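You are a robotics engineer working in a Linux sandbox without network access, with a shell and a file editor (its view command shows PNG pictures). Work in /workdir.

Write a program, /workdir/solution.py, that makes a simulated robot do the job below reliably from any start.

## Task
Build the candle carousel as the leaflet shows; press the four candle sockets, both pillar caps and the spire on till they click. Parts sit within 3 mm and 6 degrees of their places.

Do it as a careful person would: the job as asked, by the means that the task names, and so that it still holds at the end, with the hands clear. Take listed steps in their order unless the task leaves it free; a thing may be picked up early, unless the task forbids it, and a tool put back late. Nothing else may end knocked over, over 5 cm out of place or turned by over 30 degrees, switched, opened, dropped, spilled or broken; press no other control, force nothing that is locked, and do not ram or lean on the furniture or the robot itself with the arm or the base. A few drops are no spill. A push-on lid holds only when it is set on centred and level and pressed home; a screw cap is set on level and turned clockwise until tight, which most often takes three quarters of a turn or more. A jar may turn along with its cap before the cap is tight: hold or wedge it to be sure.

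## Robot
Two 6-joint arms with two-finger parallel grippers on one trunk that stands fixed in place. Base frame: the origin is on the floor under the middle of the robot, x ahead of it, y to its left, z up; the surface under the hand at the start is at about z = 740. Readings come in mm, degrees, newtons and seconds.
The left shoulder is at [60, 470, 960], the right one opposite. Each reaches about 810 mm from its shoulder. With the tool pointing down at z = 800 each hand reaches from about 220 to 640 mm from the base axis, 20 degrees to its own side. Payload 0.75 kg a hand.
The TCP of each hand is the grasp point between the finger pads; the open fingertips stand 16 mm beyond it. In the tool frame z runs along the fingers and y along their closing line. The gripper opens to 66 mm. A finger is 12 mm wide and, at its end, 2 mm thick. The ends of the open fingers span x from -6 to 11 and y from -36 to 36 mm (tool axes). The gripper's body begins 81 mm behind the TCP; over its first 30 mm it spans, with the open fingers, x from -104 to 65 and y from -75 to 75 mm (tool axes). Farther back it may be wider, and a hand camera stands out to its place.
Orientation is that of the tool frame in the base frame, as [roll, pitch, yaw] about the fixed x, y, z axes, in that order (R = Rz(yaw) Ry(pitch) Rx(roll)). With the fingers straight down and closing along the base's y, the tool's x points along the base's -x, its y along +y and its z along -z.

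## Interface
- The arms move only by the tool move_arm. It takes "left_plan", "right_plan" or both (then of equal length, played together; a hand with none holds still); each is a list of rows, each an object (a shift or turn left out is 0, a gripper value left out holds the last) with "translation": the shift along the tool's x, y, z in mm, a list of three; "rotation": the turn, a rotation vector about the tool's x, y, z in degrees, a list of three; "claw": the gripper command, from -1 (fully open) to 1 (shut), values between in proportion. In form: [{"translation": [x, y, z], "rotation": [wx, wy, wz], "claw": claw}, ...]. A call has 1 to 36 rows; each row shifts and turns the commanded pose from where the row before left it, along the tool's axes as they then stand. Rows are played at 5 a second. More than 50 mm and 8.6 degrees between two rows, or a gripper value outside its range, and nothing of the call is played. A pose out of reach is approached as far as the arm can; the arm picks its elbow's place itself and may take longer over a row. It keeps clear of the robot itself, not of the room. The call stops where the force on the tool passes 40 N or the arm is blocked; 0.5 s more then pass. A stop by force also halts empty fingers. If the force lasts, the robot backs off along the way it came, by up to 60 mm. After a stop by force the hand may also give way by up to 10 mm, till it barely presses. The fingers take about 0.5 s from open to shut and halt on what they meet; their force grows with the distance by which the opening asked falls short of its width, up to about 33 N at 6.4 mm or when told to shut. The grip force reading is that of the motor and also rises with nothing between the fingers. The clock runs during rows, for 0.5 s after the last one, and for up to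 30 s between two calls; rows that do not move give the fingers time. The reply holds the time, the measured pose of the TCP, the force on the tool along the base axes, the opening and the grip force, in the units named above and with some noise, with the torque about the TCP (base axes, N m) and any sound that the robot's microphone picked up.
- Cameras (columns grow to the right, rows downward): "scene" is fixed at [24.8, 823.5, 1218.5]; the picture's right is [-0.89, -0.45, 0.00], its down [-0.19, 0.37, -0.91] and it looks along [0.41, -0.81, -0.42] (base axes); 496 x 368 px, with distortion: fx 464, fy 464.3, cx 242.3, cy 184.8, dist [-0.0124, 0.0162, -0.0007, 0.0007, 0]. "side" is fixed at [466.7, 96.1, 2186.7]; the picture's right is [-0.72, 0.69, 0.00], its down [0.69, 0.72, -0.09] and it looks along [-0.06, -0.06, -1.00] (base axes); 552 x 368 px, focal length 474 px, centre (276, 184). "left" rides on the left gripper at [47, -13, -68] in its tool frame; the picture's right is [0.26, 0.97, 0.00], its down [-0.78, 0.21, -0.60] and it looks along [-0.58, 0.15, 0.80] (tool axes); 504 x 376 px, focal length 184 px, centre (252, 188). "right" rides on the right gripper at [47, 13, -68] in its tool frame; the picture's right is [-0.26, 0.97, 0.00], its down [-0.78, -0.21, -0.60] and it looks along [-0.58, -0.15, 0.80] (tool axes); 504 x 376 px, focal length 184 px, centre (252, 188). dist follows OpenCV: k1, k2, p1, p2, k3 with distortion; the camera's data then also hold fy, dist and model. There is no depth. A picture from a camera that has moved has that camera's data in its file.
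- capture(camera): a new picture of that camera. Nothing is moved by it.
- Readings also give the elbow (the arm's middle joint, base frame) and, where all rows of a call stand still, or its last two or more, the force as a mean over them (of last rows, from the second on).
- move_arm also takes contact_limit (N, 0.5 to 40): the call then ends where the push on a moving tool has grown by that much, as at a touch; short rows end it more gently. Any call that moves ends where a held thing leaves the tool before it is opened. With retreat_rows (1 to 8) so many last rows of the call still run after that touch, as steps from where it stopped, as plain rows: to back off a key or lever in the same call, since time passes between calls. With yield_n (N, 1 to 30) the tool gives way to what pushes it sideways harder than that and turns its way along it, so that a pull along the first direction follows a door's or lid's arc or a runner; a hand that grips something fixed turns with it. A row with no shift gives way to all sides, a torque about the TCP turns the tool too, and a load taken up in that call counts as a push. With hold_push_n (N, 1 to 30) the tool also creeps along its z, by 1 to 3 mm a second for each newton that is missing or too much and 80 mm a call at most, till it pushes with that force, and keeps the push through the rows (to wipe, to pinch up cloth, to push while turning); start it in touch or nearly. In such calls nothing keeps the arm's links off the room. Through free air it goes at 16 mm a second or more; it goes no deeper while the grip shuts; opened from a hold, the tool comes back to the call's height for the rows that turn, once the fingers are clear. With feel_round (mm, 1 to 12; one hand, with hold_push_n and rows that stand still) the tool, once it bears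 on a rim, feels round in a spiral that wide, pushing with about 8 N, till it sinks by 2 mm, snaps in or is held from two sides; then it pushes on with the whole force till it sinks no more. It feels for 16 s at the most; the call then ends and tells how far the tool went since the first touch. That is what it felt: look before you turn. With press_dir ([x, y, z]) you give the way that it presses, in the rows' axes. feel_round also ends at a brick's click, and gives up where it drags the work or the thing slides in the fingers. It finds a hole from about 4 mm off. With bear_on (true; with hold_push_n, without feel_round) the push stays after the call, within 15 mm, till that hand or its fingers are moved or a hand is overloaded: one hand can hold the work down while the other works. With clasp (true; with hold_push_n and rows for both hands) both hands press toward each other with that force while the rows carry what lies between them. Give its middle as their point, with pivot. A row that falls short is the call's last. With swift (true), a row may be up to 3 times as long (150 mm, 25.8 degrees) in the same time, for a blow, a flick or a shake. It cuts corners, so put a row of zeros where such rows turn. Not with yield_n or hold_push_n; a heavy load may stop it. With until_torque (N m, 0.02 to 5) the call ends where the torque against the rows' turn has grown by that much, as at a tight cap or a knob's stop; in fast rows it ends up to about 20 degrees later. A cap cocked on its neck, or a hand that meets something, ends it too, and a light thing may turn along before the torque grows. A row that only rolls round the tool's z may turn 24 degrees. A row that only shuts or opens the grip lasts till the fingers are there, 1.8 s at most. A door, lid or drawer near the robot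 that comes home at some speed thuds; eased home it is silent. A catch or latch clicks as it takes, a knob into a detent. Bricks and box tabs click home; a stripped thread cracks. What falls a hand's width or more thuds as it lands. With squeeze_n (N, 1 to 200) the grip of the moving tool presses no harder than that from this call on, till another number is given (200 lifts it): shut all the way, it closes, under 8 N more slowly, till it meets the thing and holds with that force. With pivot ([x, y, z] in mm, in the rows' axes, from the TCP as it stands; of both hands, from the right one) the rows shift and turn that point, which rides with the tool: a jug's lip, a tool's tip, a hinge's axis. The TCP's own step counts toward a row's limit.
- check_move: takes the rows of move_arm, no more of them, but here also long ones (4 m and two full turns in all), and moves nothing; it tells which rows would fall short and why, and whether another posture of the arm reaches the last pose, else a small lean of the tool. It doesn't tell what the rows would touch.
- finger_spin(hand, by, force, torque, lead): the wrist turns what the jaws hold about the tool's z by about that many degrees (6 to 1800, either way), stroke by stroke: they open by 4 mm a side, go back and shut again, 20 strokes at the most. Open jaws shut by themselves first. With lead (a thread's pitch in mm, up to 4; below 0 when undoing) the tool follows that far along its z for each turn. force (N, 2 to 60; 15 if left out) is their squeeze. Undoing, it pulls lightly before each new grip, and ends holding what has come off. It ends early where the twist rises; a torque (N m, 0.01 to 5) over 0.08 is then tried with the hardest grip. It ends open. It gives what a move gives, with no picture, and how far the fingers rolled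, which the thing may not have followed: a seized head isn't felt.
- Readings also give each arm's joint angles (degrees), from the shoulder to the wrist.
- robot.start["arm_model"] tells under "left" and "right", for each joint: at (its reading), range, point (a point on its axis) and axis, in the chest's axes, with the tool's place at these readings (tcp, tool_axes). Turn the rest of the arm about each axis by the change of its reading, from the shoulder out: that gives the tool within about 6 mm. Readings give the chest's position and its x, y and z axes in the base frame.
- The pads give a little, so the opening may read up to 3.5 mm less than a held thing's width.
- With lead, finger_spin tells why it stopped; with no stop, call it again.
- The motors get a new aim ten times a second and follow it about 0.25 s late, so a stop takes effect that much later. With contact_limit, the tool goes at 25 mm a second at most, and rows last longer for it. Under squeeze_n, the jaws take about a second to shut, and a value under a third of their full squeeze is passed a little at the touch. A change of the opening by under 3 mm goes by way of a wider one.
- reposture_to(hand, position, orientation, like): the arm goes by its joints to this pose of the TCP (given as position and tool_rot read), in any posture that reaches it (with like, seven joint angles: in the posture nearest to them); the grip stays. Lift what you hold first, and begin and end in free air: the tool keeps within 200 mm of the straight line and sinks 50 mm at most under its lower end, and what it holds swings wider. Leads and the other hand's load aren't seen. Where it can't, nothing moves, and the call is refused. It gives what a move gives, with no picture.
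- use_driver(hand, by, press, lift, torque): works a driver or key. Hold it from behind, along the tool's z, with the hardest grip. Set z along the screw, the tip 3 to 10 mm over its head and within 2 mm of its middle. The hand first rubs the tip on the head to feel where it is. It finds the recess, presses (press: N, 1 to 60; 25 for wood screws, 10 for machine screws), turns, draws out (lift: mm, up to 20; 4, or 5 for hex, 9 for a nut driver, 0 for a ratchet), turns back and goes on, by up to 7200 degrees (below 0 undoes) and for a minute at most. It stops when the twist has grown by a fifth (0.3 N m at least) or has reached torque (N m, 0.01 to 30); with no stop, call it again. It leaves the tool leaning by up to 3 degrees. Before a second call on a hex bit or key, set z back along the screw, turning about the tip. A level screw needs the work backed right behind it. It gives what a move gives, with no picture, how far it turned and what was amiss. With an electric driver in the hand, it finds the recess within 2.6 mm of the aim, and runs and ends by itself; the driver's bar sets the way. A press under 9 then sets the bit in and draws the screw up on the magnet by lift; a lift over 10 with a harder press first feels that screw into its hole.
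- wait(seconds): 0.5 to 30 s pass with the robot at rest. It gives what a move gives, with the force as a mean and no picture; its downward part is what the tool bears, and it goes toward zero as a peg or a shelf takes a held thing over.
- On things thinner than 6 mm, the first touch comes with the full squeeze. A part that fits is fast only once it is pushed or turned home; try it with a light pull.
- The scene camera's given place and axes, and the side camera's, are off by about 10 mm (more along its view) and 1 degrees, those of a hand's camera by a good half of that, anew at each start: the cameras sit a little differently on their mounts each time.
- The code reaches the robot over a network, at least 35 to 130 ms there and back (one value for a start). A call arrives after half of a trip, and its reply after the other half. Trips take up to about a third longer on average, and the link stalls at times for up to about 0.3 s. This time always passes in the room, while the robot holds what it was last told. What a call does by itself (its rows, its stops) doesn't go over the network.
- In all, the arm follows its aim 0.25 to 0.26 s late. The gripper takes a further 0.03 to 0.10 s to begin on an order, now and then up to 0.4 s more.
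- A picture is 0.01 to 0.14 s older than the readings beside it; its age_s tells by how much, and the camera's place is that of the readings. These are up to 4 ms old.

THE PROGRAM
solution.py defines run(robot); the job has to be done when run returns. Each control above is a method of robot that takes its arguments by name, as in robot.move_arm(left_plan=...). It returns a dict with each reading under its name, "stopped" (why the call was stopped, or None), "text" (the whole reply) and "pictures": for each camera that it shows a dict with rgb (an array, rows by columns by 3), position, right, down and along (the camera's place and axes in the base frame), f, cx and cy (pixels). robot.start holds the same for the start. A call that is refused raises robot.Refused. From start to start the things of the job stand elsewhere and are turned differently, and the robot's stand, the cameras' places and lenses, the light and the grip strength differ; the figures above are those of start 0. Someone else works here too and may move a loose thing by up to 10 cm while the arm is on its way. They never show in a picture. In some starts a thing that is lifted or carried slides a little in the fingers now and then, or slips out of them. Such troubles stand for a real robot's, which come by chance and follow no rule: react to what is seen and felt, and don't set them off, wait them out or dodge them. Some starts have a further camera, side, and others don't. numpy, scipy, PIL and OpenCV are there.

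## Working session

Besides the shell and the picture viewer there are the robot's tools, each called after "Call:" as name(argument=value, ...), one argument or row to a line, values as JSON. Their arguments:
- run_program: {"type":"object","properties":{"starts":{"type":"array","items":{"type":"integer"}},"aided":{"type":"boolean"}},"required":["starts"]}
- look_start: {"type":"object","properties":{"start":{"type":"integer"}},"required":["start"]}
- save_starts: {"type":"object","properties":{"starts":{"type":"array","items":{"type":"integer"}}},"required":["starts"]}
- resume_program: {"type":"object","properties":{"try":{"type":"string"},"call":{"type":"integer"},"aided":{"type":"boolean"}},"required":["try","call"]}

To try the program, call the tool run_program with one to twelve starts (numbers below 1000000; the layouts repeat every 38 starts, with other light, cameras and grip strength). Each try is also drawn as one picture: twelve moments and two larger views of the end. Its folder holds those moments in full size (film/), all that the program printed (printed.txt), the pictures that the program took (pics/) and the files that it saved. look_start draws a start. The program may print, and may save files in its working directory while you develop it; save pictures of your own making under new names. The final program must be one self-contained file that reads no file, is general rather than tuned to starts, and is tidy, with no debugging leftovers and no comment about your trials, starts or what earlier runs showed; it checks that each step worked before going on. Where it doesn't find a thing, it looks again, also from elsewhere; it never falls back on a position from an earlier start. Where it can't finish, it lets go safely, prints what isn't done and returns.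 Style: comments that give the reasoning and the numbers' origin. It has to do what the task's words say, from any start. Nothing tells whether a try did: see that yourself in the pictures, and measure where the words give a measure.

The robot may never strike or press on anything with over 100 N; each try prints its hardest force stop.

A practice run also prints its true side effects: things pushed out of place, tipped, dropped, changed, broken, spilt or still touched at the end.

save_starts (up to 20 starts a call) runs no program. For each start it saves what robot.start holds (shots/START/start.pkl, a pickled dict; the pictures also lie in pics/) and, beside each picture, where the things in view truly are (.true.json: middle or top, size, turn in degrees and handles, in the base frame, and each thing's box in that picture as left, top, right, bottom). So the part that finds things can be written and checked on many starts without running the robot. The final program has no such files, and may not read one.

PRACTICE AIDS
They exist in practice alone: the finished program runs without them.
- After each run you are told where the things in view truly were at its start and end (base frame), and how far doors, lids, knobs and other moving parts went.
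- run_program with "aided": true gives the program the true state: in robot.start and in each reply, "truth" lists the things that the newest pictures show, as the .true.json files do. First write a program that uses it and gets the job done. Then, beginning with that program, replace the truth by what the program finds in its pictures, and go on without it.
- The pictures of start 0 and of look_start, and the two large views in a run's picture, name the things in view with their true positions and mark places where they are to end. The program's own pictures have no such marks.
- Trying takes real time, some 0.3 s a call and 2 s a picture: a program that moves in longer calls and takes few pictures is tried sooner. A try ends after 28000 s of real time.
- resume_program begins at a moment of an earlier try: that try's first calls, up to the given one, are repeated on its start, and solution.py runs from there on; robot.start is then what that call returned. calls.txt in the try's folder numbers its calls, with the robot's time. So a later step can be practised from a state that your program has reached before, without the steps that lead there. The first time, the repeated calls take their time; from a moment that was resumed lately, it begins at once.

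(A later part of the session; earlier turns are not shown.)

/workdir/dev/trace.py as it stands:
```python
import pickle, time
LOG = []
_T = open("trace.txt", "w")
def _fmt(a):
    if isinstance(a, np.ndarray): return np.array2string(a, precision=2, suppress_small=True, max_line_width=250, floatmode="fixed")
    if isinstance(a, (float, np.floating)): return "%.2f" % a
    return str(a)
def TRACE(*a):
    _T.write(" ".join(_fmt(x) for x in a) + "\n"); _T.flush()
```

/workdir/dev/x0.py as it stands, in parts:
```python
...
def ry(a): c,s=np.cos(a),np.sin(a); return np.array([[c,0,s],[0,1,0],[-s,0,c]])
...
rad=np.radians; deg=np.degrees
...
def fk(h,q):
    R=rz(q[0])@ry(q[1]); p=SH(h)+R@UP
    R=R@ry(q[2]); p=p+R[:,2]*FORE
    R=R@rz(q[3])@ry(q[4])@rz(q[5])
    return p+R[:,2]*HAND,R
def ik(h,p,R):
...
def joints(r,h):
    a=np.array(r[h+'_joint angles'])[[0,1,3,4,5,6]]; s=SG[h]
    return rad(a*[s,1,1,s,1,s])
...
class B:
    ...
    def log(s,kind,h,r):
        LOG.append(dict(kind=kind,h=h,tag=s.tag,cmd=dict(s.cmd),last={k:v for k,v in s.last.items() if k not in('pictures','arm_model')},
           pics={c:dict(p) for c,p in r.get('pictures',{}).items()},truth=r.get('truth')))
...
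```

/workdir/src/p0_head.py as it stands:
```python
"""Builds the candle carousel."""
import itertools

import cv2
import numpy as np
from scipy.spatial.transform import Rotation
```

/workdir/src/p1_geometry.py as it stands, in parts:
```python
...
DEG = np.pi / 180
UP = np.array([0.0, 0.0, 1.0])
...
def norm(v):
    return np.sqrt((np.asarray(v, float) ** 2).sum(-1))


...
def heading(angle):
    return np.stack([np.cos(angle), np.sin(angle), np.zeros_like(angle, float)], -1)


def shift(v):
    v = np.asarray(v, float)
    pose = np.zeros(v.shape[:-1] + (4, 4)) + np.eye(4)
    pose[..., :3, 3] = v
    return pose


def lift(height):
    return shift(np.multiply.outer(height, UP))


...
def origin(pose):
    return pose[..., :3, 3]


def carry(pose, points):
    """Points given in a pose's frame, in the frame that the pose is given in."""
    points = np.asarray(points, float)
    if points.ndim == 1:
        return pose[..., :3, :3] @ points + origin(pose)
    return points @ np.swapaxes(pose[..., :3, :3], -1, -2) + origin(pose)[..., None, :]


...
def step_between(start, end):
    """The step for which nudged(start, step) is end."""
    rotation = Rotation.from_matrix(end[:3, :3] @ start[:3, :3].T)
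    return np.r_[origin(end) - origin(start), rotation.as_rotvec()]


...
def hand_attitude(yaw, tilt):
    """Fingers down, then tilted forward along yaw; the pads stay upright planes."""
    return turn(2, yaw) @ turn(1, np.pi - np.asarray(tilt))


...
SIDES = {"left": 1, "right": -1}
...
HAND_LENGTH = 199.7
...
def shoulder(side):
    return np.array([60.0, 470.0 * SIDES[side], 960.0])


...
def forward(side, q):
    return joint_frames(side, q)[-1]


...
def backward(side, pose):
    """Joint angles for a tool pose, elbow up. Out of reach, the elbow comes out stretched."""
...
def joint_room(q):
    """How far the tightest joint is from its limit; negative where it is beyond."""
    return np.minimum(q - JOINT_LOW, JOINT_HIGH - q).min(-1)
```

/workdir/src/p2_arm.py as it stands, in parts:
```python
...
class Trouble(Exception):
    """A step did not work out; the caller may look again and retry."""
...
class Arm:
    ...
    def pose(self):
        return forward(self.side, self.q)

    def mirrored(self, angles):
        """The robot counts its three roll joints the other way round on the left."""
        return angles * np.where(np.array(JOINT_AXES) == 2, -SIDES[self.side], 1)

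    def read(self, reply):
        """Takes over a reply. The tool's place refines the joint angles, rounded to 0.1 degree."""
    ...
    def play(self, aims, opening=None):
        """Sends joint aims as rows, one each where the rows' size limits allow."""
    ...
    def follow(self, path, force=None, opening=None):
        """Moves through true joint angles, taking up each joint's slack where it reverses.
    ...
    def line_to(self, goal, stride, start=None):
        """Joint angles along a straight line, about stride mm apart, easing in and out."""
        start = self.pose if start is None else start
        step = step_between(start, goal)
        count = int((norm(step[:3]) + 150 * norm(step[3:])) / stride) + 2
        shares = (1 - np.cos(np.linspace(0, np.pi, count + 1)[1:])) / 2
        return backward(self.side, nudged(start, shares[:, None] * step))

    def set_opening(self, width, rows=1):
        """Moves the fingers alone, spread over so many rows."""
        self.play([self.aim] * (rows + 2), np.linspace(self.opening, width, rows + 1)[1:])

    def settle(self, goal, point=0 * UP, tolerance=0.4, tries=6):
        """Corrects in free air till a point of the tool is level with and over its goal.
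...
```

```bash
cd /workdir && cat > dev/e1.py <<'E'
CAL={'left':[-0.551,0.133,0.039,0.532,-1.469,0.675],'right':[0.122,-0.026,0.591,-0.53,-0.914,1.23]}
PINCH=np.array([2.5,0,8.])
def at(p,yaw,tilt): return shift(p)@hand_attitude(yaw*DEG,tilt*DEG)@shift(-PINCH)
def choose(a,p,yaw,tilt):
    for d in sorted(range(-70,71,2),key=abs):
        T=at(p,yaw+d,tilt); q=backward(a.side,lift(np.linspace(-10,45,6))@T)
        if joint_room(q).min()>0: return T
    print('infeasible',p); raise Trouble('x')
def high(a,T):
    q=backward(a.side,T); return np.r_[q[0],10*DEG,75*DEG,q[3:]]
def joint(a,q1):
    n=int(abs(q1-a.q).max()/(4*DEG))+4
    a.trim*=0
    a.follow(a.q+((1-np.cos(np.linspace(0,np.pi,n+1)[1:]))/2)[:,None]*(q1-a.q))
def raised(a,T,z):
    T=lift(max(z-T[2,3],0))@T
    w=origin(T)-HAND_LENGTH*T[:3,2]-shoulder(a.side); r=norm(w[:2]); m=np.sqrt(585**2-w[2]**2)
    if r>m: T=shift(np.r_[w[:2]*(m/r-1),0])@T
    return backward(a.side,T)
def go(a,T,z=1000):
    joint(a,raised(a,a.pose,z)); joint(a,raised(a,T,z)); joint(a,backward(a.side,lift(40.)@T)); a.follow(a.line_to(T,5))
def cap(a,tag):
    r=a.robot.capture(camera=a.side)
    LOG.append(dict(tag=tag,h=a.side,kind='cap',pics={a.side:dict(r['pictures'][a.side])},q={s:b.q for s,b in ARMS.items()},w={s:b.opening for s,b in ARMS.items()},truth=r.get('truth')))
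    return r.get('truth')
def tr(a,tag,name):
    t=[t for t in cap(a,tag) or [] if name in t['name']]
    if t:
        t=min(t,key=lambda t:norm(np.array(t['centre'][:2])-origin(a.pose)[:2])); TRACE('TRUTH',tag,t['centre'],t['tilt'],t['foot_top_z'],'pinch',carry(a.pose,PINCH),a.opening)
    else: TRACE('NOTRUTH',tag,'pinch',carry(a.pose,PINCH),a.opening)
ARMS={}
B=np.array([442,23,758.])
def park(a,z=800):
    y=-55*SIDES[a.side]+25*SIDES[a.side]
    T=choose(a,np.r_[B[:2],z+70]-heading(y*DEG)*210,y,25)
    go(a,T)
def job(a,name,p,yaw,tilt,w,dest,yaw2,depth,press,zc=1000,obs=800):
    o=ARMS['left' if a.side=='right' else 'right']
    TRACE('=====',name)
    T=choose(a,np.array(p,float),yaw,tilt); a.set_opening(w+24)
    go(a,T); a.settle(T,PINCH); tr(a,name+' pre',name)
    a.set_opening(0,5); tr(a,name+' shut',name); TRACE(a.reply[a.side+'_grip_force'])
    a.follow(a.line_to(lift(40.)@a.pose,3)); tr(a,name+' up',name)
    G=choose(a,np.array(dest,float),yaw2,tilt)
    go(a,G,zc); a.settle(G,PINCH); tr(a,name+' hover',name); cap(o,name+' hover')
    S=a.pose; a.heard=''
    for d in np.arange(4,depth,4.):
        a.follow(backward(a.side,lift(-d+np.array([3,2,1,0.]))@S)); s=step_between(lift(-d)@S,a.pose)
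        TRACE('down',d,s[:3],s[3:]/DEG,a.reply[a.side+'_force'])
        if s[2]>6: break
    tr(a,name+' down',name)
    for F in press:
        a.follow([backward(a.side,lift(a.pose[2,3]-S[2,3]-1)@S)]*3,force=[-F*UP]*3); s=step_between(S,a.pose)
        TRACE('press',F,s[:3],s[3:]/DEG,a.reply[a.side+'_force'],[l for l in a.reply['text'].split('\n') if 'lick' in l or 'ound' in l],[k for k in a.reply if 'left' not in k and 'right' not in k])
    TRACE('click' in a.heard)
    tr(a,name+' pressed',name)
    a.follow([a.q]*2); a.set_opening(w+20,4)
    a.follow(a.line_to(lift(40.)@a.pose,5)); tr(a,name+' done',name); cap(o,name+' done')
def run(robot):
    for s in SIDES:
        ARMS[s]=Arm(robot,s); ARMS[s].errors[:6]=np.array(CAL[s])*DEG
    l,r=ARMS['left'],ARMS['right']
    H=lambda R,a,z: np.r_[(B+R*heading((178+a)*DEG))[:2],z]
    try:
        park(l); park(r)
        job(l,'socket',(321,373,772),-10,30,18,H(81,-45,784),-50,30,(5,10,15,20,25))
        job(l,'red candle',(376,363,797),-10,30,13,H(81,-45,797+36),-50,36,(5,))
        park(l)
        job(r,'bush',(289,-295,756),37,25,20,H(0,0,778),52,30,(5,))
        job(r,'tree',(265,-202,772),90,40,26,(265,-202,776),90,20,())
        job(r,'turntable',(548,-288,890),0,30,8,H(0,0,890+30),52,50,(5,),1030)
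        job(r,'pillar',(559,-199,865),10,30,16,H(72.4,0,865+18),52,40,(5,),1030)
        job(r,'pillar',(567,-145,865),30,30,16,H(72.4,180,865+18),70,40,(5,),1030)
        park(r,900)
    except Trouble as e: print(e)
    finally: pickle.dump(LOG,open('log.pkl','wb'))
E
cat src/p0_head.py dev/trace.py src/p1_geometry.py src/p2_arm.py dev/e1.py > solution.py
```

```text
(no output)
```

Call:
run_program(
  starts=[0],
  aided=true,
)

```text
start 0: the program ran to its end; ended at 461 s after 277 calls; force stops 0; side effects: none; picture: runs/010_start0/film.png
truly, at the start (base frame, mm): carousel base middle [442.0, 23.0, 749.0], turned 178.0 degrees; red candle middle [376.0, 363.0, 780.0], turned -100.0 degrees; red candle middle [366.0, 307.0, 780.0], turned -100.0 degrees; red candle middle [356.0, 252.0, 780.0], turned -100.0 degrees; red candle middle [345.0, 197.0, 780.0], turned -100.0 degrees; spindle bush middle [289.0, -295.0, 750.0], turned -174.0 degrees; turntable middle [548.0, -288.0, 844.0], turned -98.0 degrees; wooden tree middle [272.0, 48.0, 766.0], turned -56.0 degrees; wooden tree middle [460.0, -275.0, 766.0], turned -178.0 degrees; wooden tree middle [265.0, -202.0, 766.0], turned -96.0 degrees; pillar middle [567.0, -145.0, 818.0], turned -98.0 degrees; pillar middle [559.0, -199.0, 818.0], turned -98.0 degrees; cross bar middle [378.0, -256.0, 745.0], turned -62.0 degrees; carousel fan middle [538.0, 360.0, 756.0], turned -136.0 degrees; candle socket middle [321.0, 373.0, 763.0], turned -100.0 degrees; candle socket middle [311.0, 318.0, 763.0], turned -100.0 degrees
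truly, at the end (base frame, mm): carousel base middle [439.0, 25.0, 749.0], turned 179.0 degrees; red candle middle [383.0, 84.0, 798.0], turned -153.0 degrees; red candle middle [368.0, 306.0, 780.0], turned -102.0 degrees; red candle middle [357.0, 251.0, 780.0], turned -102.0 degrees; red candle middle [345.0, 197.0, 780.0], turned -102.0 degrees; spindle bush middle [440.0, 28.0, 762.0], turned -133.0 degrees; turntable middle [481.0, 31.0, 850.0], turned -80.0 degrees; wooden tree middle [272.0, 48.0, 766.0], turned -56.0 degrees; wooden tree middle [460.0, -275.0, 766.0], turned -178.0 degrees; wooden tree middle [270.0, -199.0, 766.0], turned -97.0 degrees; pillar middle [513.0, 19.0, 830.0], turned -58.0 degrees; pillar middle [293.0, -17.0, 748.0], turned -14.0 degrees; cross bar middle [378.0, -256.0, 745.0], turned -62.0 degrees; carousel fan middle [538.0, 360.0, 756.0], turned -136.0 degrees; candle socket middle [383.0, 84.0, 763.0], turned -170.0 degrees; candle socket middle [314.0, 318.0, 763.0], turned -102.0 degrees
```

```bash
cd /workdir; sed -n 1,75p runs/010_start0/trace.txt | cut -c1-190
```

```text
===== socket
settle left 0 [-2.65  0.80 -1.61] [0.11 0.47 0.08] [-1.00  1.00  1.00  1.00  1.00 -1.00] [ 0.11 -0.15 -0.22  0.28  0.13 -0.06]
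settle left 1 [0.67 0.75 0.86] [-0.26  0.07  0.20] [-1.00  1.00  1.00  1.00  1.00 -1.00] [-0.31  0.12 -0.26 -0.12  0.39  0.18]
settle left 2 [0.57 0.35 1.07] [-0.11  0.03 -0.06] [-1.00  1.00  1.00  1.00  1.00 -1.00] [-0.16  0.15 -0.30  0.09 -0.00  0.08]
settle left 3 [ 0.61 -0.31  0.96] [-0.25  0.07 -0.11] [-1.00  1.00  1.00  1.00  1.00 -1.00] [-0.16  0.13 -0.26 -0.21 -0.11  0.39]
settle left 4 [0.09 0.37 0.68] [-0.13  0.25  0.11] [-1.00  1.00  1.00  1.00  1.00 -1.00] [-0.15  0.14 -0.24  0.22 -0.15  0.11]
TRUTH socket pre [321.0, 373.0, 763.0] 0 [750.0, 776.0] pinch [320.91 372.63 771.32] 42.20
TRUTH socket shut [320.0, 374.0, 763.0] 0 [750.0, 776.0] pinch [321.31 373.00 771.31] 16.60
33.10
TRUTH socket up [322.0, 373.0, 806.0] 1 [792.0, 819.0] pinch [322.61 371.48 813.87] 16.60
settle left 0 [-1.57  0.60 -0.50] [-0.29  0.37 -0.08] [-1.00  1.00  1.00 -1.00 -1.00  1.00] [-0.13  0.07 -0.34  1.85 -0.09 -1.76]
settle left 1 [0.37 0.33 1.29] [-0.14  0.11 -0.04] [-1.00  1.00  1.00 -1.00 -1.00  1.00] [-0.13  0.16 -0.25  0.95 -0.26 -0.81]
settle left 2 [0.71 0.09 1.58] [-0.19  0.09 -0.01] [-1.00  1.00  1.00 -1.00 -1.00  1.00] [-0.14  0.16 -0.25  0.97 -0.06 -0.79]
settle left 3 [ 0.76 -0.16  1.96] [-0.22  0.05 -0.04] [-1.00  1.00  1.00 -1.00 -1.00  1.00] [-0.13  0.19 -0.26  0.96  0.18 -0.80]
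settle left 4 [0.30 0.22 2.04] [-0.04  0.44  0.27] [-1.00  1.00  1.00 -1.00 -1.00  1.00] [-0.11  0.22 -0.13  0.05  0.02  0.55]
settle left 5 [ 0.16 -0.31  2.31] [ 0.00  0.15 -0.53] [-1.00  1.00  1.00  1.00 -1.00 -1.00] [-0.13  0.21 -0.08  0.35 -0.01 -0.19]
settle left 6 [-0.40 -0.02  2.21] [ 0.14  0.53 -0.32] [-1.00  1.00  1.00 -1.00 -1.00  1.00] [-0.13  0.21  0.04  0.03 -0.32  0.13]
TRUTH socket hover [386.0, 81.0, 774.0] 0 [761.0, 787.0] pinch [387.16  82.26 781.79] 16.60
down 4.00 [0.36 0.26 0.91] [-0.07  0.08  0.15] [-0.5, 1.4, 1.6]
down 8.00 [0.48 0.24 2.68] [-0.23  0.02  0.11] [-3.0, 4.3, 8.0]
down 12.00 [ 1.11 -1.35  4.73] [-0.23  0.10  0.13] [-5.8, 7.3, 10.2]
down 16.00 [ 1.70 -2.20  6.21] [-0.60 -0.44  0.11] [-2.2, 2.4, 8.6]
TRUTH socket down [388.0, 80.0, 764.0] 5 [750.0, 779.0] pinch [388.92  79.98 772.02] 16.60
press 5 [ -1.81   0.76 -10.23] [ 0.11  0.49 -0.26] [3.7, -3.2, -3.0] [] ['stopped', 'text', 'clock', 'chest position', 'chest axes', 'heard', 'truth', 'pictures']
press 10 [ -1.51   0.49 -10.51] [ 0.18  0.63 -0.03] [-9.4, 12.0, 20.5] [] ['stopped', 'text', 'clock', 'chest position', 'chest axes', 'truth', 'pictures']
press 15 [ -1.57   1.00 -10.75] [ 0.18  0.78 -0.01] [-1.4, 3.3, 21.4] [] ['stopped', 'text', 'clock', 'chest position', 'chest axes', 'truth', 'pictures']
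press 20 [ -1.99   1.99 -12.03] [ 0.42  0.85 -0.13] [0.3, 1.3, 24.0] [] ['stopped', 'text', 'clock', 'chest position', 'chest axes', 'truth', 'pictures']
press 25 [ -2.02   2.27 -12.19] [ 0.10  1.07 -0.29] [0.8, 0.4, 29.8] [] ['stopped', 'text', 'clock', 'chest position', 'chest axes', 'truth', 'pictures']
False
TRUTH socket pressed [383.0, 84.0, 763.0] 0 [750.0, 776.0] pinch [384.98  84.54 769.58] 16.60
TRUTH socket done [384.0, 84.0, 763.0] 0 [750.0, 776.0] pinch [386.34  82.75 814.28] 37.40
===== red candle
settle left 0 [-0.34  1.42 -0.19] [0.36 0.11 0.26] [ 1.00  1.00  1.00  1.00 -1.00 -1.00] [ 0.03 -0.03  0.03  0.97 -0.39 -0.86]
settle left 1 [0.49 0.27 0.63] [0.39 0.02 0.11] [ 1.00  1.00  1.00  1.00 -1.00 -1.00] [-0.02  0.02  0.12  1.42 -0.45 -1.44]
settle left 2 [0.68 0.17 0.81] [ 0.37 -0.02  0.10] [ 1.00  1.00  1.00  1.00 -1.00 -1.00] [-0.09  0.03  0.14  1.01 -0.46 -1.24]
settle left 3 [ 0.94 -1.44  1.37] [ 0.18 -0.27  0.18] [ 1.00  1.00  1.00  1.00 -1.00 -1.00] [ 0.13  0.06  0.15 -0.22 -0.56  0.17]
settle left 4 [ 0.60 -1.33  1.67] [ 0.30 -0.17  0.03] [ 1.00  1.00  1.00  1.00 -1.00 -1.00] [ 0.13  0.16  0.15 -0.95 -0.31  0.62]
settle left 5 [-0.07 -0.74  1.24] [0.26 0.01 0.43] [ 1.00  1.00  1.00  1.00 -1.00 -1.00] [ 0.14  0.14  0.14 -1.25 -0.13  1.09]
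settle left 6 [-1.12  0.92  0.84] [0.88 0.34 0.28] [ 1.00  1.00  1.00  1.00 -1.00 -1.00] [ 0.14  0.17  0.14  0.33 -0.26 -0.67]
TRUTH red candle pre [375.0, 363.0, 780.0] 0 [744.0, 817.0] pinch [377.12 362.08 796.16] 37.40
TRUTH red candle shut [376.0, 363.0, 781.0] 1 [744.0, 818.0] pinch [377.03 361.12 795.86] 11.50
32.60
TRUTH red candle up [378.0, 364.0, 824.0] 1 [788.0, 861.0] pinch [378.68 361.98 839.14] 11.50
settle left 0 [0.25 1.05 1.64] [-0.17  0.07  0.10] [-1.00  1.00  1.00  1.00 -1.00 -1.00] [-0.17  0.31 -0.18  0.54 -0.04 -0.49]
settle left 1 [0.96 0.15 2.68] [-0.28  0.00  0.22] [-1.00  1.00  1.00  1.00 -1.00 -1.00] [-0.14  0.31 -0.04 -0.33 -0.12  0.56]
settle left 2 [ 0.61 -1.69  4.17] [-0.27  0.22 -0.39] [-1.00  1.00  1.00  1.00 -1.00 -1.00] [-0.16  0.29  0.44  0.41 -0.53 -0.40]
settle left 3 [-0.30 -0.94  3.70] [-0.04  0.53 -0.54] [-1.00  1.00  1.00  1.00 -1.00 -1.00] [-0.14  0.31  0.45  1.01 -0.36 -1.10]
settle left 4 [ 0.59 -0.10  3.69] [-0.27  0.81  0.39] [-1.00  1.00  1.00  1.00 -1.00  1.00] [-0.15  0.32  0.43  0.70 -0.16 -0.07]
settle left 5 [-0.66  0.12  3.14] [ 0.25  0.68 -0.78] [-1.00  1.00  1.00  1.00 -1.00 -1.00] [-0.14  0.32  0.44  1.08 -0.29 -1.02]
settle left 6 [-0.08  0.83  3.40] [0.06 0.86 0.06] [-1.00  1.00  1.00  1.00 -1.00  1.00] [-0.12  0.38  0.34  0.48 -0.27 -0.03]
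TRUTH red candle hover [387.0, 81.0, 815.0] 1 [779.0, 852.0] pinch [386.83  81.41 829.60] 11.50
down 4.00 [ 0.51 -1.68  4.48] [-0.65 -0.24  0.18] [0.5, -0.5, 2.0]
down 8.00 [ 1.60 -1.15  5.48] [-0.77 -0.07  0.60] [-1.6, 1.1, 4.9]
down 12.00 [ 3.14 -2.96  9.37] [-1.09 -0.93  0.16] [-0.8, 1.5, 8.6]
TRUTH red candle down [390.0, 77.0, 812.0] 1 [776.0, 849.0] pinch [390.11  78.30 827.03] 11.50
press 5 [-2.95  3.44 -4.26] [0.60 0.80 0.32] [4.8, -4.3, -2.1] [] ['stopped', 'text', 'clock', 'chest position', 'chest axes', 'truth', 'pictures']
False
TRUTH red candle pressed [384.0, 84.0, 811.0] 1 [774.0, 847.0] pinch [383.78  84.94 825.31] 11.50
TRUTH red candle done [383.0, 84.0, 798.0] 0 [761.0, 834.0] pinch [382.82  83.72 872.79] 32.60
===== bush
settle right 0 [-0.50 -0.80 -0.96] [ 0.01  0.14 -0.03] [ 1.00  1.00  1.00 -1.00  1.00  1.00] [ 0.13 -0.15 -0.12  0.75  0.11 -0.71]
settle right 1 [-0.69 -1.03 -0.45] [-0.14  0.22  0.03] [ 1.00  1.00  1.00 -1.00  1.00  1.00] [ 0.11 -0.17 -0.13 -0.35  0.10  0.40]
settle right 2 [ 0.20 -0.03  0.38] [-0.10  0.22 -0.04] [ 1.00  1.00  1.00 -1.00  1.00  1.00] [ 0.12 -0.08 -0.00 -1.56  0.14  1.60]
TRUTH bush pre [289.0, -295.0, 750.0] 0 [740.0, 760.0] pinch [ 288.80 -294.97  755.62] 44.00
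TRUTH bush shut [289.0, -296.0, 750.0] 0 [740.0, 760.0] pinch [ 287.79 -296.83  754.83] 18.90
30.10
TRUTH bush up [289.0, -294.0, 793.0] 0 [783.0, 803.0] pinch [ 288.01 -294.52  798.01] 18.90
settle right 0 [0.02 0.55 0.82] [ 0.01 -0.08  0.05] [ 1.00  1.00  1.00 -1.00 -1.00  1.00] [-0.05  0.03  0.10  0.08 -0.07 -0.03]
settle right 1 [1.05 0.74 3.65] [ 0.20 -0.26  0.06] [ 1.00  1.00  1.00 -1.00 -1.00  1.00] [-0.01  0.29  0.09  0.06  0.07  0.06]
settle right 2 [ 0.07 -0.35  3.10] [-0.07  0.09 -0.13] [ 1.00  1.00  1.00 -1.00 -1.00  1.00] [-0.01  0.31  0.07  0.21  0.05 -0.18]
settle right 3 [ 0.18 -0.42  3.28] [-0.05  0.11 -0.23] [ 1.00  1.00  1.00 -1.00 -1.00  1.00] [-0.00  0.33  0.06  0.34  0.04 -0.49]
settle right 4 [-0.30 -0.02  3.46] [-0.08  0.05  0.35] [ 1.00  1.00  1.00 -1.00 -1.00  1.00] [-0.00  0.35  0.06  0.22  0.04 -0.03]
settle right 5 [-0.78 -0.19  3.48] [ 0.14  0.63 -0.30] [ 1.00  1.00  1.00 -1.00 -1.00 -1.00] [ 0.05  0.35  0.14 -0.27 -0.22 -0.14]
settle right 6 [-0.23 -0.61  3.65] [0.10 0.58 0.27] [ 1.00  1.00  1.00 -1.00 -1.00  1.00] [ 0.15  0.37  0.08 -0.67 -0.22  0.34]
TRUTH bush hover [443.0, 24.0, 770.0] 0 [760.0, 780.0] pinch [442.23  23.61 774.35] 18.90
```

View /workdir/runs/010_start0/film.png

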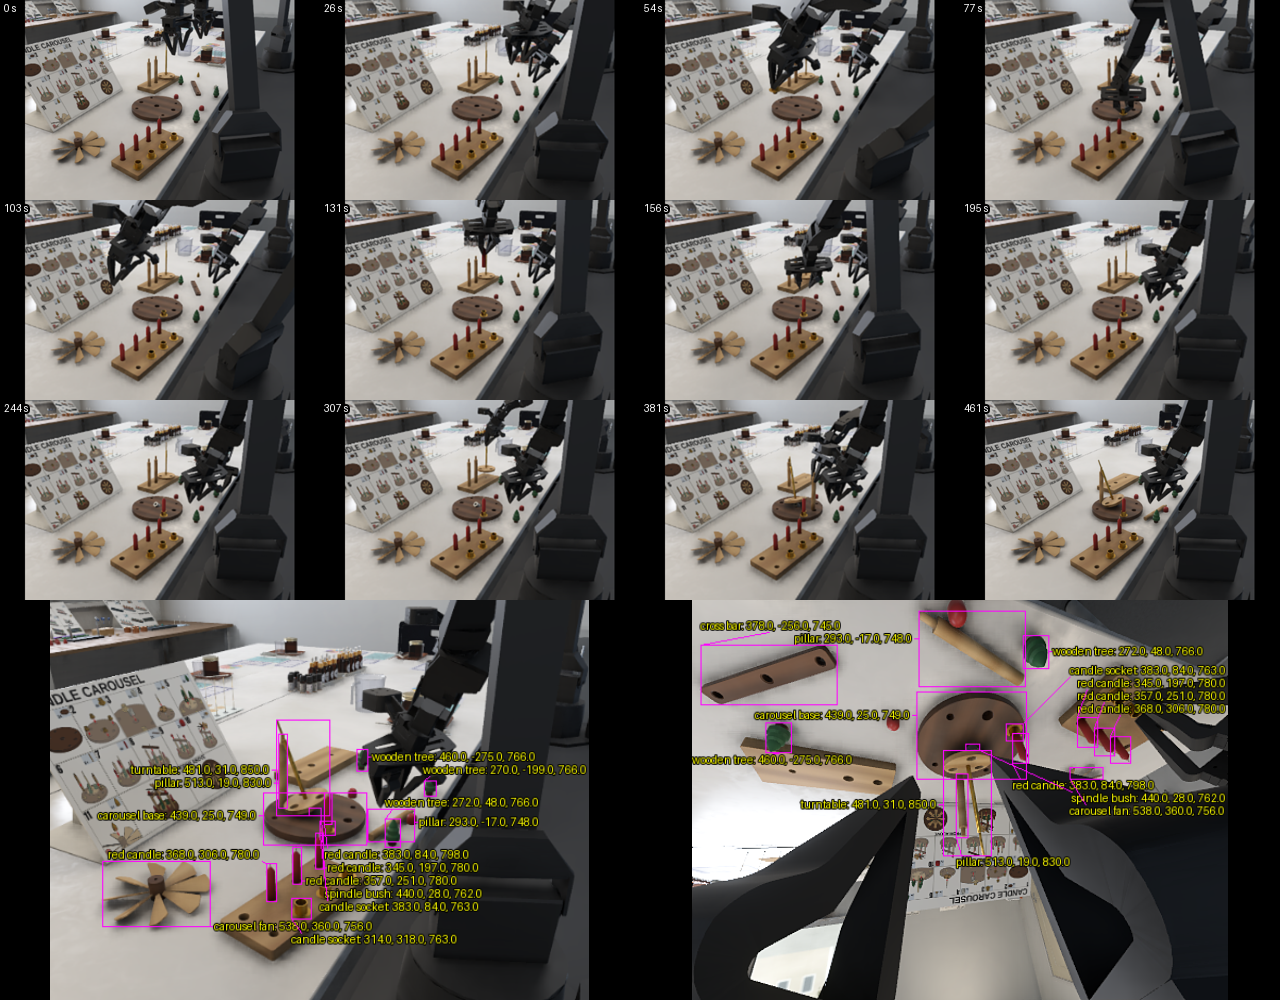

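```bash
cd /workdir && cat > tmp/lag3.py <<'E'
import sys; sys.path.insert(0,'dev')
from x0 import *
np.set_printoptions(precision=2,suppress=True,linewidth=200)
X=[];RR=[];PP=[];Y=[]
for run in ('006_start0','008_start4','008_start15','008_start18','008_start20','008_start23'):
  L=pickle.load(open(f'runs/{run}/log.pkl','rb'))
  for h in('left','right',):
    prev=None
    for e in L:
        if e['kind'] in('go','rep') and e['h']==h:
            q=joints(e['last'],h); c=ik(h,*e['cmd'][h])
            if prev is not None and e['tag']=='cal':
                d=c-prev; u=(ry(q[1])@UP)[0]/300
                m=np.where(d>0,[-.1,.3,0,-.25,-.3,-.25],[.1,1.2+1.4*u,.9,.25,.5,.25])
                p,R=fk(h,q-rad(m))
                if abs(p-e['cmd'][h][0]).max()<5: X.append(R); RR.append(e['cmd'][h][1]); PP.append(e['cmd'][h][0]); Y.append(p)
            prev=c
X=Rot.from_matrix(X);RR=Rot.from_matrix(RR);PP=np.array(PP);Y=np.array(Y)
print(len(X))
def test(name,a,b,periods):
    d=a-b
    for k in range(d.shape[1]):
        ok=abs(d[:,k])<5*np.median(abs(d[:,k]))*1.5
        r=d[ok,k]-d[ok,k].mean()
        s=abs(np.exp(2j*np.pi*b[ok,k]/periods[:,None])@r)/ok.sum()/r.std()
        print(name,k,'best period %.4f corr %.2f'%(periods[s.argmax()],s.max()))
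test('euler',X.as_euler('xyz',True),RR.as_euler('xyz',True),1/np.arange(.2,5,.0005))
test('quat',X.as_quat(True),RR.as_quat(True),1/np.arange(20,1100,.1))
test('mat',X.as_matrix().reshape(-1,9),RR.as_matrix().reshape(-1,9),1/np.arange(20,300,.1))
test('rv',X.as_rotvec(),RR.as_rotvec(),1/np.arange(20,300,.05))
test('pos',Y,PP,1/np.arange(.1,3,.0005))
E
OMP_NUM_THREADS=1 python3 tmp/lag3.py; head -c 1500 runs/010_start0/calls.txt; grep -v settle runs/010_start0/trace.txt | sed -n 36,140p | cut -c1-120
```

```text
342
euler 0 best period 0.2331 corr 0.22
euler 1 best period 0.3425 corr 0.19
euler 2 best period 0.3178 corr 0.15
quat 0 best period 0.0018 corr 0.17
quat 1 best period 0.0012 corr 0.14
quat 2 best period 0.0080 corr 0.15
quat 3 best period 0.0402 corr 0.18
mat 0 best period 0.0122 corr 0.15
mat 1 best period 0.0040 corr 0.15
mat 2 best period 0.0358 corr 0.14
mat 3 best period 0.0045 corr 0.14
mat 4 best period 0.0079 corr 0.14
mat 5 best period 0.0036 corr 0.17
mat 6 best period 0.0075 corr 0.18
mat 7 best period 0.0044 corr 0.23
mat 8 best period 0.0036 corr 0.19
rv 0 best period 0.0088 corr 0.16
rv 1 best period 0.0040 corr 0.15
rv 2 best period 0.0053 corr 0.15
pos 0 best period 7.0175 corr 0.13
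pos 1 best period 2.8902 corr 0.16
pos 2 best period 4.5662 corr 0.17
1 0.8 s reposture_to
2 1.6 s reposture_to
3 3.2 s move_arm
4 7.0 s move_arm
5 9.2 s move_arm
6 12.0 s move_arm
7 13.6 s move_arm
8 16.6 s move_arm
9 18.9 s move_arm
10 21.7 s move_arm
11 23.1 s move_arm
12 25.7 s move_arm
13 28.9 s move_arm
14 34.1 s move_arm
15 36.9 s move_arm
16 38.1 s move_arm
17 39.3 s move_arm
18 40.5 s move_arm
19 41.7 s move_arm
20 41.8 s capture
21 45.2 s move_arm
22 45.3 s capture
23 49.1 s move_arm
24 49.2 s capture
25 54.4 s move_arm
26 59.4 s move_arm
27 62.2 s move_arm
28 65.1 s move_arm
29 66.3 s move_arm
30 67.5 s move_arm
31 68.7 s move_arm
32 69.9 s move_arm
33 71.1 s move_arm
34 72.3 s move_arm
35 72.4 s capture
36 72.5 s capture
37 74.2 s move_arm
38 75.8 s move_arm
39 77.4 s move_arm
40 79.0 s move_arm
41 79.0 s capture
42 80.5 s move_arm
43 81.9 s move_arm
44 83.3 s move_arm
45 84.7 s move_arm
46 86.1 s move_arm
47 86.2 s capture
48 87.4 s move_arm
49 90.5 s move_arm
50 93.3 s move_arm
51 93.3 s capture
52 93.4 s capture
53 94.7 s move_arm
54 97.5 s move_arm
55 102.7 s move_arm
56 106.1 s move_arm
57 108.7 s move_arm
58 109.9 s move_arm
59 111.1 s move_arm
60 112.3 s move_arm
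61 113.5 s move_arm
62 114.7 s move_arm
63 115.9 s move_arm
64 116.0 s capture
65 119.1 s move_arm
66 119.2 s capture
67 123.0 s move_arm
68 123.1 s capture
69 126.7 s move_arm
70 130.5 s move_arm
71 133.2 s move_arm
72 135.8 s move_arm
73 137.0 s move_arm
74 138.2 s move_arm
75 139.4 s move_arm
76 140.6 s move_arm
77 141.8 s move_arm
78 143.0 s move_arm
79 143.1 s cTRUTH bush shut [289.0, -296.0, 750.0] 0 [740.0, 760.0] pinch [ 287.79 -296.83  754.83] 18.90
30.10
TRUTH bush up [289.0, -294.0, 793.0] 0 [783.0, 803.0] pinch [ 288.01 -294.52  798.01] 18.90
TRUTH bush hover [443.0, 24.0, 770.0] 0 [760.0, 780.0] pinch [442.23  23.61 774.35] 18.90
down 4.00 [-0.28  0.28  2.22] [ 0.09  0.06 -0.03] [-1.1, -1.1, 1.1]
down 8.00 [-0.34  0.44  5.70] [ 0.10  0.13 -0.06] [-3.4, -4.6, 5.8]
down 12.00 [0.97 2.67 9.70] [ 0.68 -0.23 -0.01] [-2.2, -3.3, 7.5]
TRUTH bush down [444.0, 27.0, 768.0] 1 [758.0, 778.0] pinch [443.23  26.38 772.07] 18.90
press 5 [-3.85 -3.15 -2.31] [-0.64  0.89  0.04] [2.2, 3.2, -0.7] [] ['stopped', 'text', 'clock', 'chest position', 'ches
False
TRUTH bush pressed [439.0, 21.0, 768.0] 1 [758.0, 778.0] pinch [438.25  20.37 772.02] 18.90
TRUTH bush done [440.0, 28.0, 763.0] 43 [746.0, 779.0] pinch [435.42  20.77 820.39] 40.30
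===== tree
TRUTH tree pre [265.0, -202.0, 766.0] 0 [740.0, 792.0] pinch [ 264.89 -202.20  770.77] 50.30
TRUTH tree shut [268.0, -203.0, 766.0] 0 [740.0, 792.0] pinch [ 267.21 -201.49  771.35] 19.20
33.20
TRUTH tree up [268.0, -206.0, 805.0] 1 [779.0, 832.0] pinch [ 267.36 -204.86  810.60] 19.20
TRUTH tree hover [266.0, -203.0, 771.0] 0 [745.0, 797.0] pinch [ 265.00 -201.97  775.87] 19.60
down 4.00 [1.04 0.13 0.20] [ 0.10 -0.09 -0.45] [-2.3, -1.6, 2.1]
down 8.00 [2.22 1.80 3.26] [ 0.76 -0.22 -0.63] [-3.1, -2.9, 10.9]
down 12.00 [3.01 3.99 6.95] [ 1.22 -0.41 -0.73] [-4.3, -4.9, 17.2]
TRUTH tree down [269.0, -199.0, 766.0] 2 [740.0, 792.0] pinch [ 268.11 -197.81  770.89] 19.60
False
TRUTH tree pressed [269.0, -199.0, 766.0] 2 [740.0, 792.0] pinch [ 268.11 -197.81  770.89] 19.60
TRUTH tree done [270.0, -199.0, 766.0] 0 [740.0, 792.0] pinch [ 267.83 -195.98  811.60] 45.50
===== turntable
TRUTH turntable pre [548.0, -288.0, 844.0] 0 [749.0, 940.0] pinch [ 547.93 -287.88  889.07] 31.40
TRUTH turntable shut [547.0, -287.0, 845.0] 0 [749.0, 940.0] pinch [ 546.95 -287.61  887.38] 7.00
24.40
TRUTH turntable up [546.0, -287.0, 883.0] 1 [787.0, 979.0] pinch [ 545.38 -287.78  925.42] 7.00
TRUTH turntable hover [444.0, 25.0, 871.0] 2 [774.0, 968.0] pinch [442.68  23.86 914.07] 7.00
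down 4.00 [0.17 0.07 4.02] [ 0.03 -0.02 -0.01] [0.6, 0.5, 2.6]
down 8.00 [1.81 0.23 6.85] [ 0.35 -0.45  0.03] [1.5, 1.7, 5.2]
TRUTH turntable down [446.0, 25.0, 870.0] 2 [772.0, 968.0] pinch [444.55  24.14 912.94] 7.00
press 5 [-1.18 -4.14 -7.59] [-1.29  1.21 -0.01] [-2.5, -3.7, -0.7] [] ['stopped', 'text', 'clock', 'chest position', 'ch
False
TRUTH turntable pressed [443.0, 21.0, 863.0] 3 [765.0, 962.0] pinch [441.33  19.54 906.42] 7.00
TRUTH turntable done [472.0, -3.0, 850.0] 18 [739.0, 960.0] pinch [439.99  18.08 950.93] 28.10
===== pillar
TRUTH pillar pre [560.0, -200.0, 818.0] 0 [744.0, 892.0] pinch [ 558.80 -199.18  861.65] 40.30
TRUTH pillar shut [559.0, -198.0, 818.0] 1 [744.0, 892.0] pinch [ 558.44 -198.19  861.52] 14.40
29.00
TRUTH pillar up [558.0, -197.0, 861.0] 1 [786.0, 935.0] pinch [ 556.78 -197.08  904.05] 14.40
TRUTH pillar hover [370.0, 27.0, 835.0] 0 [761.0, 909.0] pinch [369.42  26.06 879.21] 14.40
down 4.00 [0.39 0.23 2.80] [ 0.14 -0.21  0.05] [0.3, 0.7, 0.7]
down 8.00 [1.05 0.61 5.13] [ 0.33 -0.15 -0.46] [0.5, 1.0, 4.3]
down 12.00 [1.45 2.04 9.05] [ 0.84 -0.50  0.07] [-0.6, -1.7, 6.7]
TRUTH pillar down [371.0, 29.0, 832.0] 0 [758.0, 906.0] pinch [370.95  28.22 876.29] 14.40
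press 5 [-0.72 -0.82 -3.29] [-0.59  0.20 -0.04] [-1.9, -2.8, 5.7] [] ['stopped', 'text', 'clock', 'chest position', 'che
False
TRUTH pillar pressed [370.0, 27.0, 832.0] 2 [758.0, 906.0] pinch [368.67  25.16 875.91] 14.40
TRUTH pillar done [293.0, -17.0, 748.0] 90 [739.0, 757.0] pinch [368.45  24.77 919.89] 35.50
===== pillar
TRUTH pillar pre [567.0, -145.0, 818.0] 0 [744.0, 892.0] pinch [ 566.79 -144.62  860.51] 39.60
TRUTH pillar shut [567.0, -143.0, 818.0] 1 [744.0, 893.0] pinch [ 567.39 -143.35  860.71] 14.40
31.10
TRUTH pillar up [566.0, -142.0, 862.0] 1 [788.0, 936.0] pinch [ 566.50 -142.01  904.20] 14.40
TRUTH pillar hover [513.0, 21.0, 842.0] 1 [767.0, 916.0] pinch [513.82  21.19 883.84] 14.40
down 4.00 [0.86 0.46 2.42] [ 0.23 -0.09 -0.20] [-1.1, -0.4, 1.9]
down 8.00 [1.51 0.74 2.21] [ 0.20 -0.06 -0.30] [0.8, -0.7, 2.3]
down 12.00 [2.34 1.46 2.81] [ 0.56 -0.39 -0.48] [1.1, 0.4, 1.6]
down 16.00 [2.48 1.51 6.62] [ 0.58 -0.45 -0.43] [0.1, -0.1, 5.9]
TRUTH pillar down [516.0, 23.0, 832.0] 1 [758.0, 906.0] pinch [516.38  22.78 874.48] 14.40
press 5 [ 0.45 -3.30 -9.61] [-0.42  0.47  0.03] [2.5, 2.3, 0.5] [] ['stopped', 'text', 'clock', 'chest position', 'chest
False
TRUTH pillar pressed [514.0, 20.0, 832.0] 3 [758.0, 907.0] pinch [514.20  17.83 874.21] 14.40
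TRUTH pillar done [513.0, 19.0, 830.0] 4 [756.0, 905.0] pinch [514.89  16.16 923.96] 35.50
```

```bash
cd /workdir
cat > dev/e2.py <<'E'
def rep(a,aim):
    a.aim=aim; pose=forward(a.side,aim)
    a.read(a.robot.reposture_to(hand=a.side, position=origin(pose).tolist(),
            orientation=Rotation.from_matrix(pose[:3, :3]).as_euler("xyz", degrees=True).tolist(),
            like=np.insert(a.mirrored(aim) / DEG, 2, 0).tolist()))
def log(a,tag):
    LOG.append(dict(tag=tag,aim=a.aim.copy(),q=a.reading.copy(),w=np.r_[a.reply['right_force'],1000*np.array(a.reply['right_torque'])],t=a.reply['clock'],text=a.reply['text']))
def run(robot):
    a=Arm(robot,'right')
    k=int(robot.start['truth'][0]['centre'][0])
    print(k)
    mode=MODES[k]
    tilt=(0,30)[mode%2]
    T=shift(shoulder('right')+heading(30*DEG)*(520,640)[mode%2]+[0,0,-10])@hand_attitude(30*DEG,(0,38)[mode%2]*DEG)
    q=backward('right',T); print(q/DEG)
    rep(a,q)
    S=[1]*10+[-1]*20+[1]*20
    d=np.array([.05,.2,.1,.1,.1,.1])*DEG
    if mode//2==0:
        for s in S: rep(a,a.aim+s*d); log(a,'rep')
        for i in range(6): a.read(robot.wait(seconds=2)); log(a,'wait')
    if mode//2==1:
        for s in S: a.play([a.aim+s*d]); log(a,'row')
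        for i in range(6): a.play([a.aim]*2); log(a,'still')
    if mode//2==2:
        for v in (heading(30*DEG)*.5,heading(120*DEG)*.5):
          for s in S[4:-10]:
            T=shift(s*v)@T; a.play([backward('right',T)]); log(a,'tr')
    pickle.dump(LOG,open('log.pkl','wb'))
E
python3 - <<'E'
import json,glob
m={}
for s in range(6):
    t=json.load(open(sorted(glob.glob(f'/workdir/shots/{s}/pics/*scene.true.json'))[0]))
    t=t if isinstance(t,list) else t.get('things',t)
    m[int(t[0]['centre'][0])]=s
print(m); open('/workdir/dev/e2.py','a').write(f'MODES={m}\n')
E
cat src/p0_head.py dev/trace.py src/p1_geometry.py src/p2_arm.py dev/e2.py > solution.py
```

```text
{442: 0, 470: 1, 566: 2, 493: 3, 393: 4, 549: 5}
```

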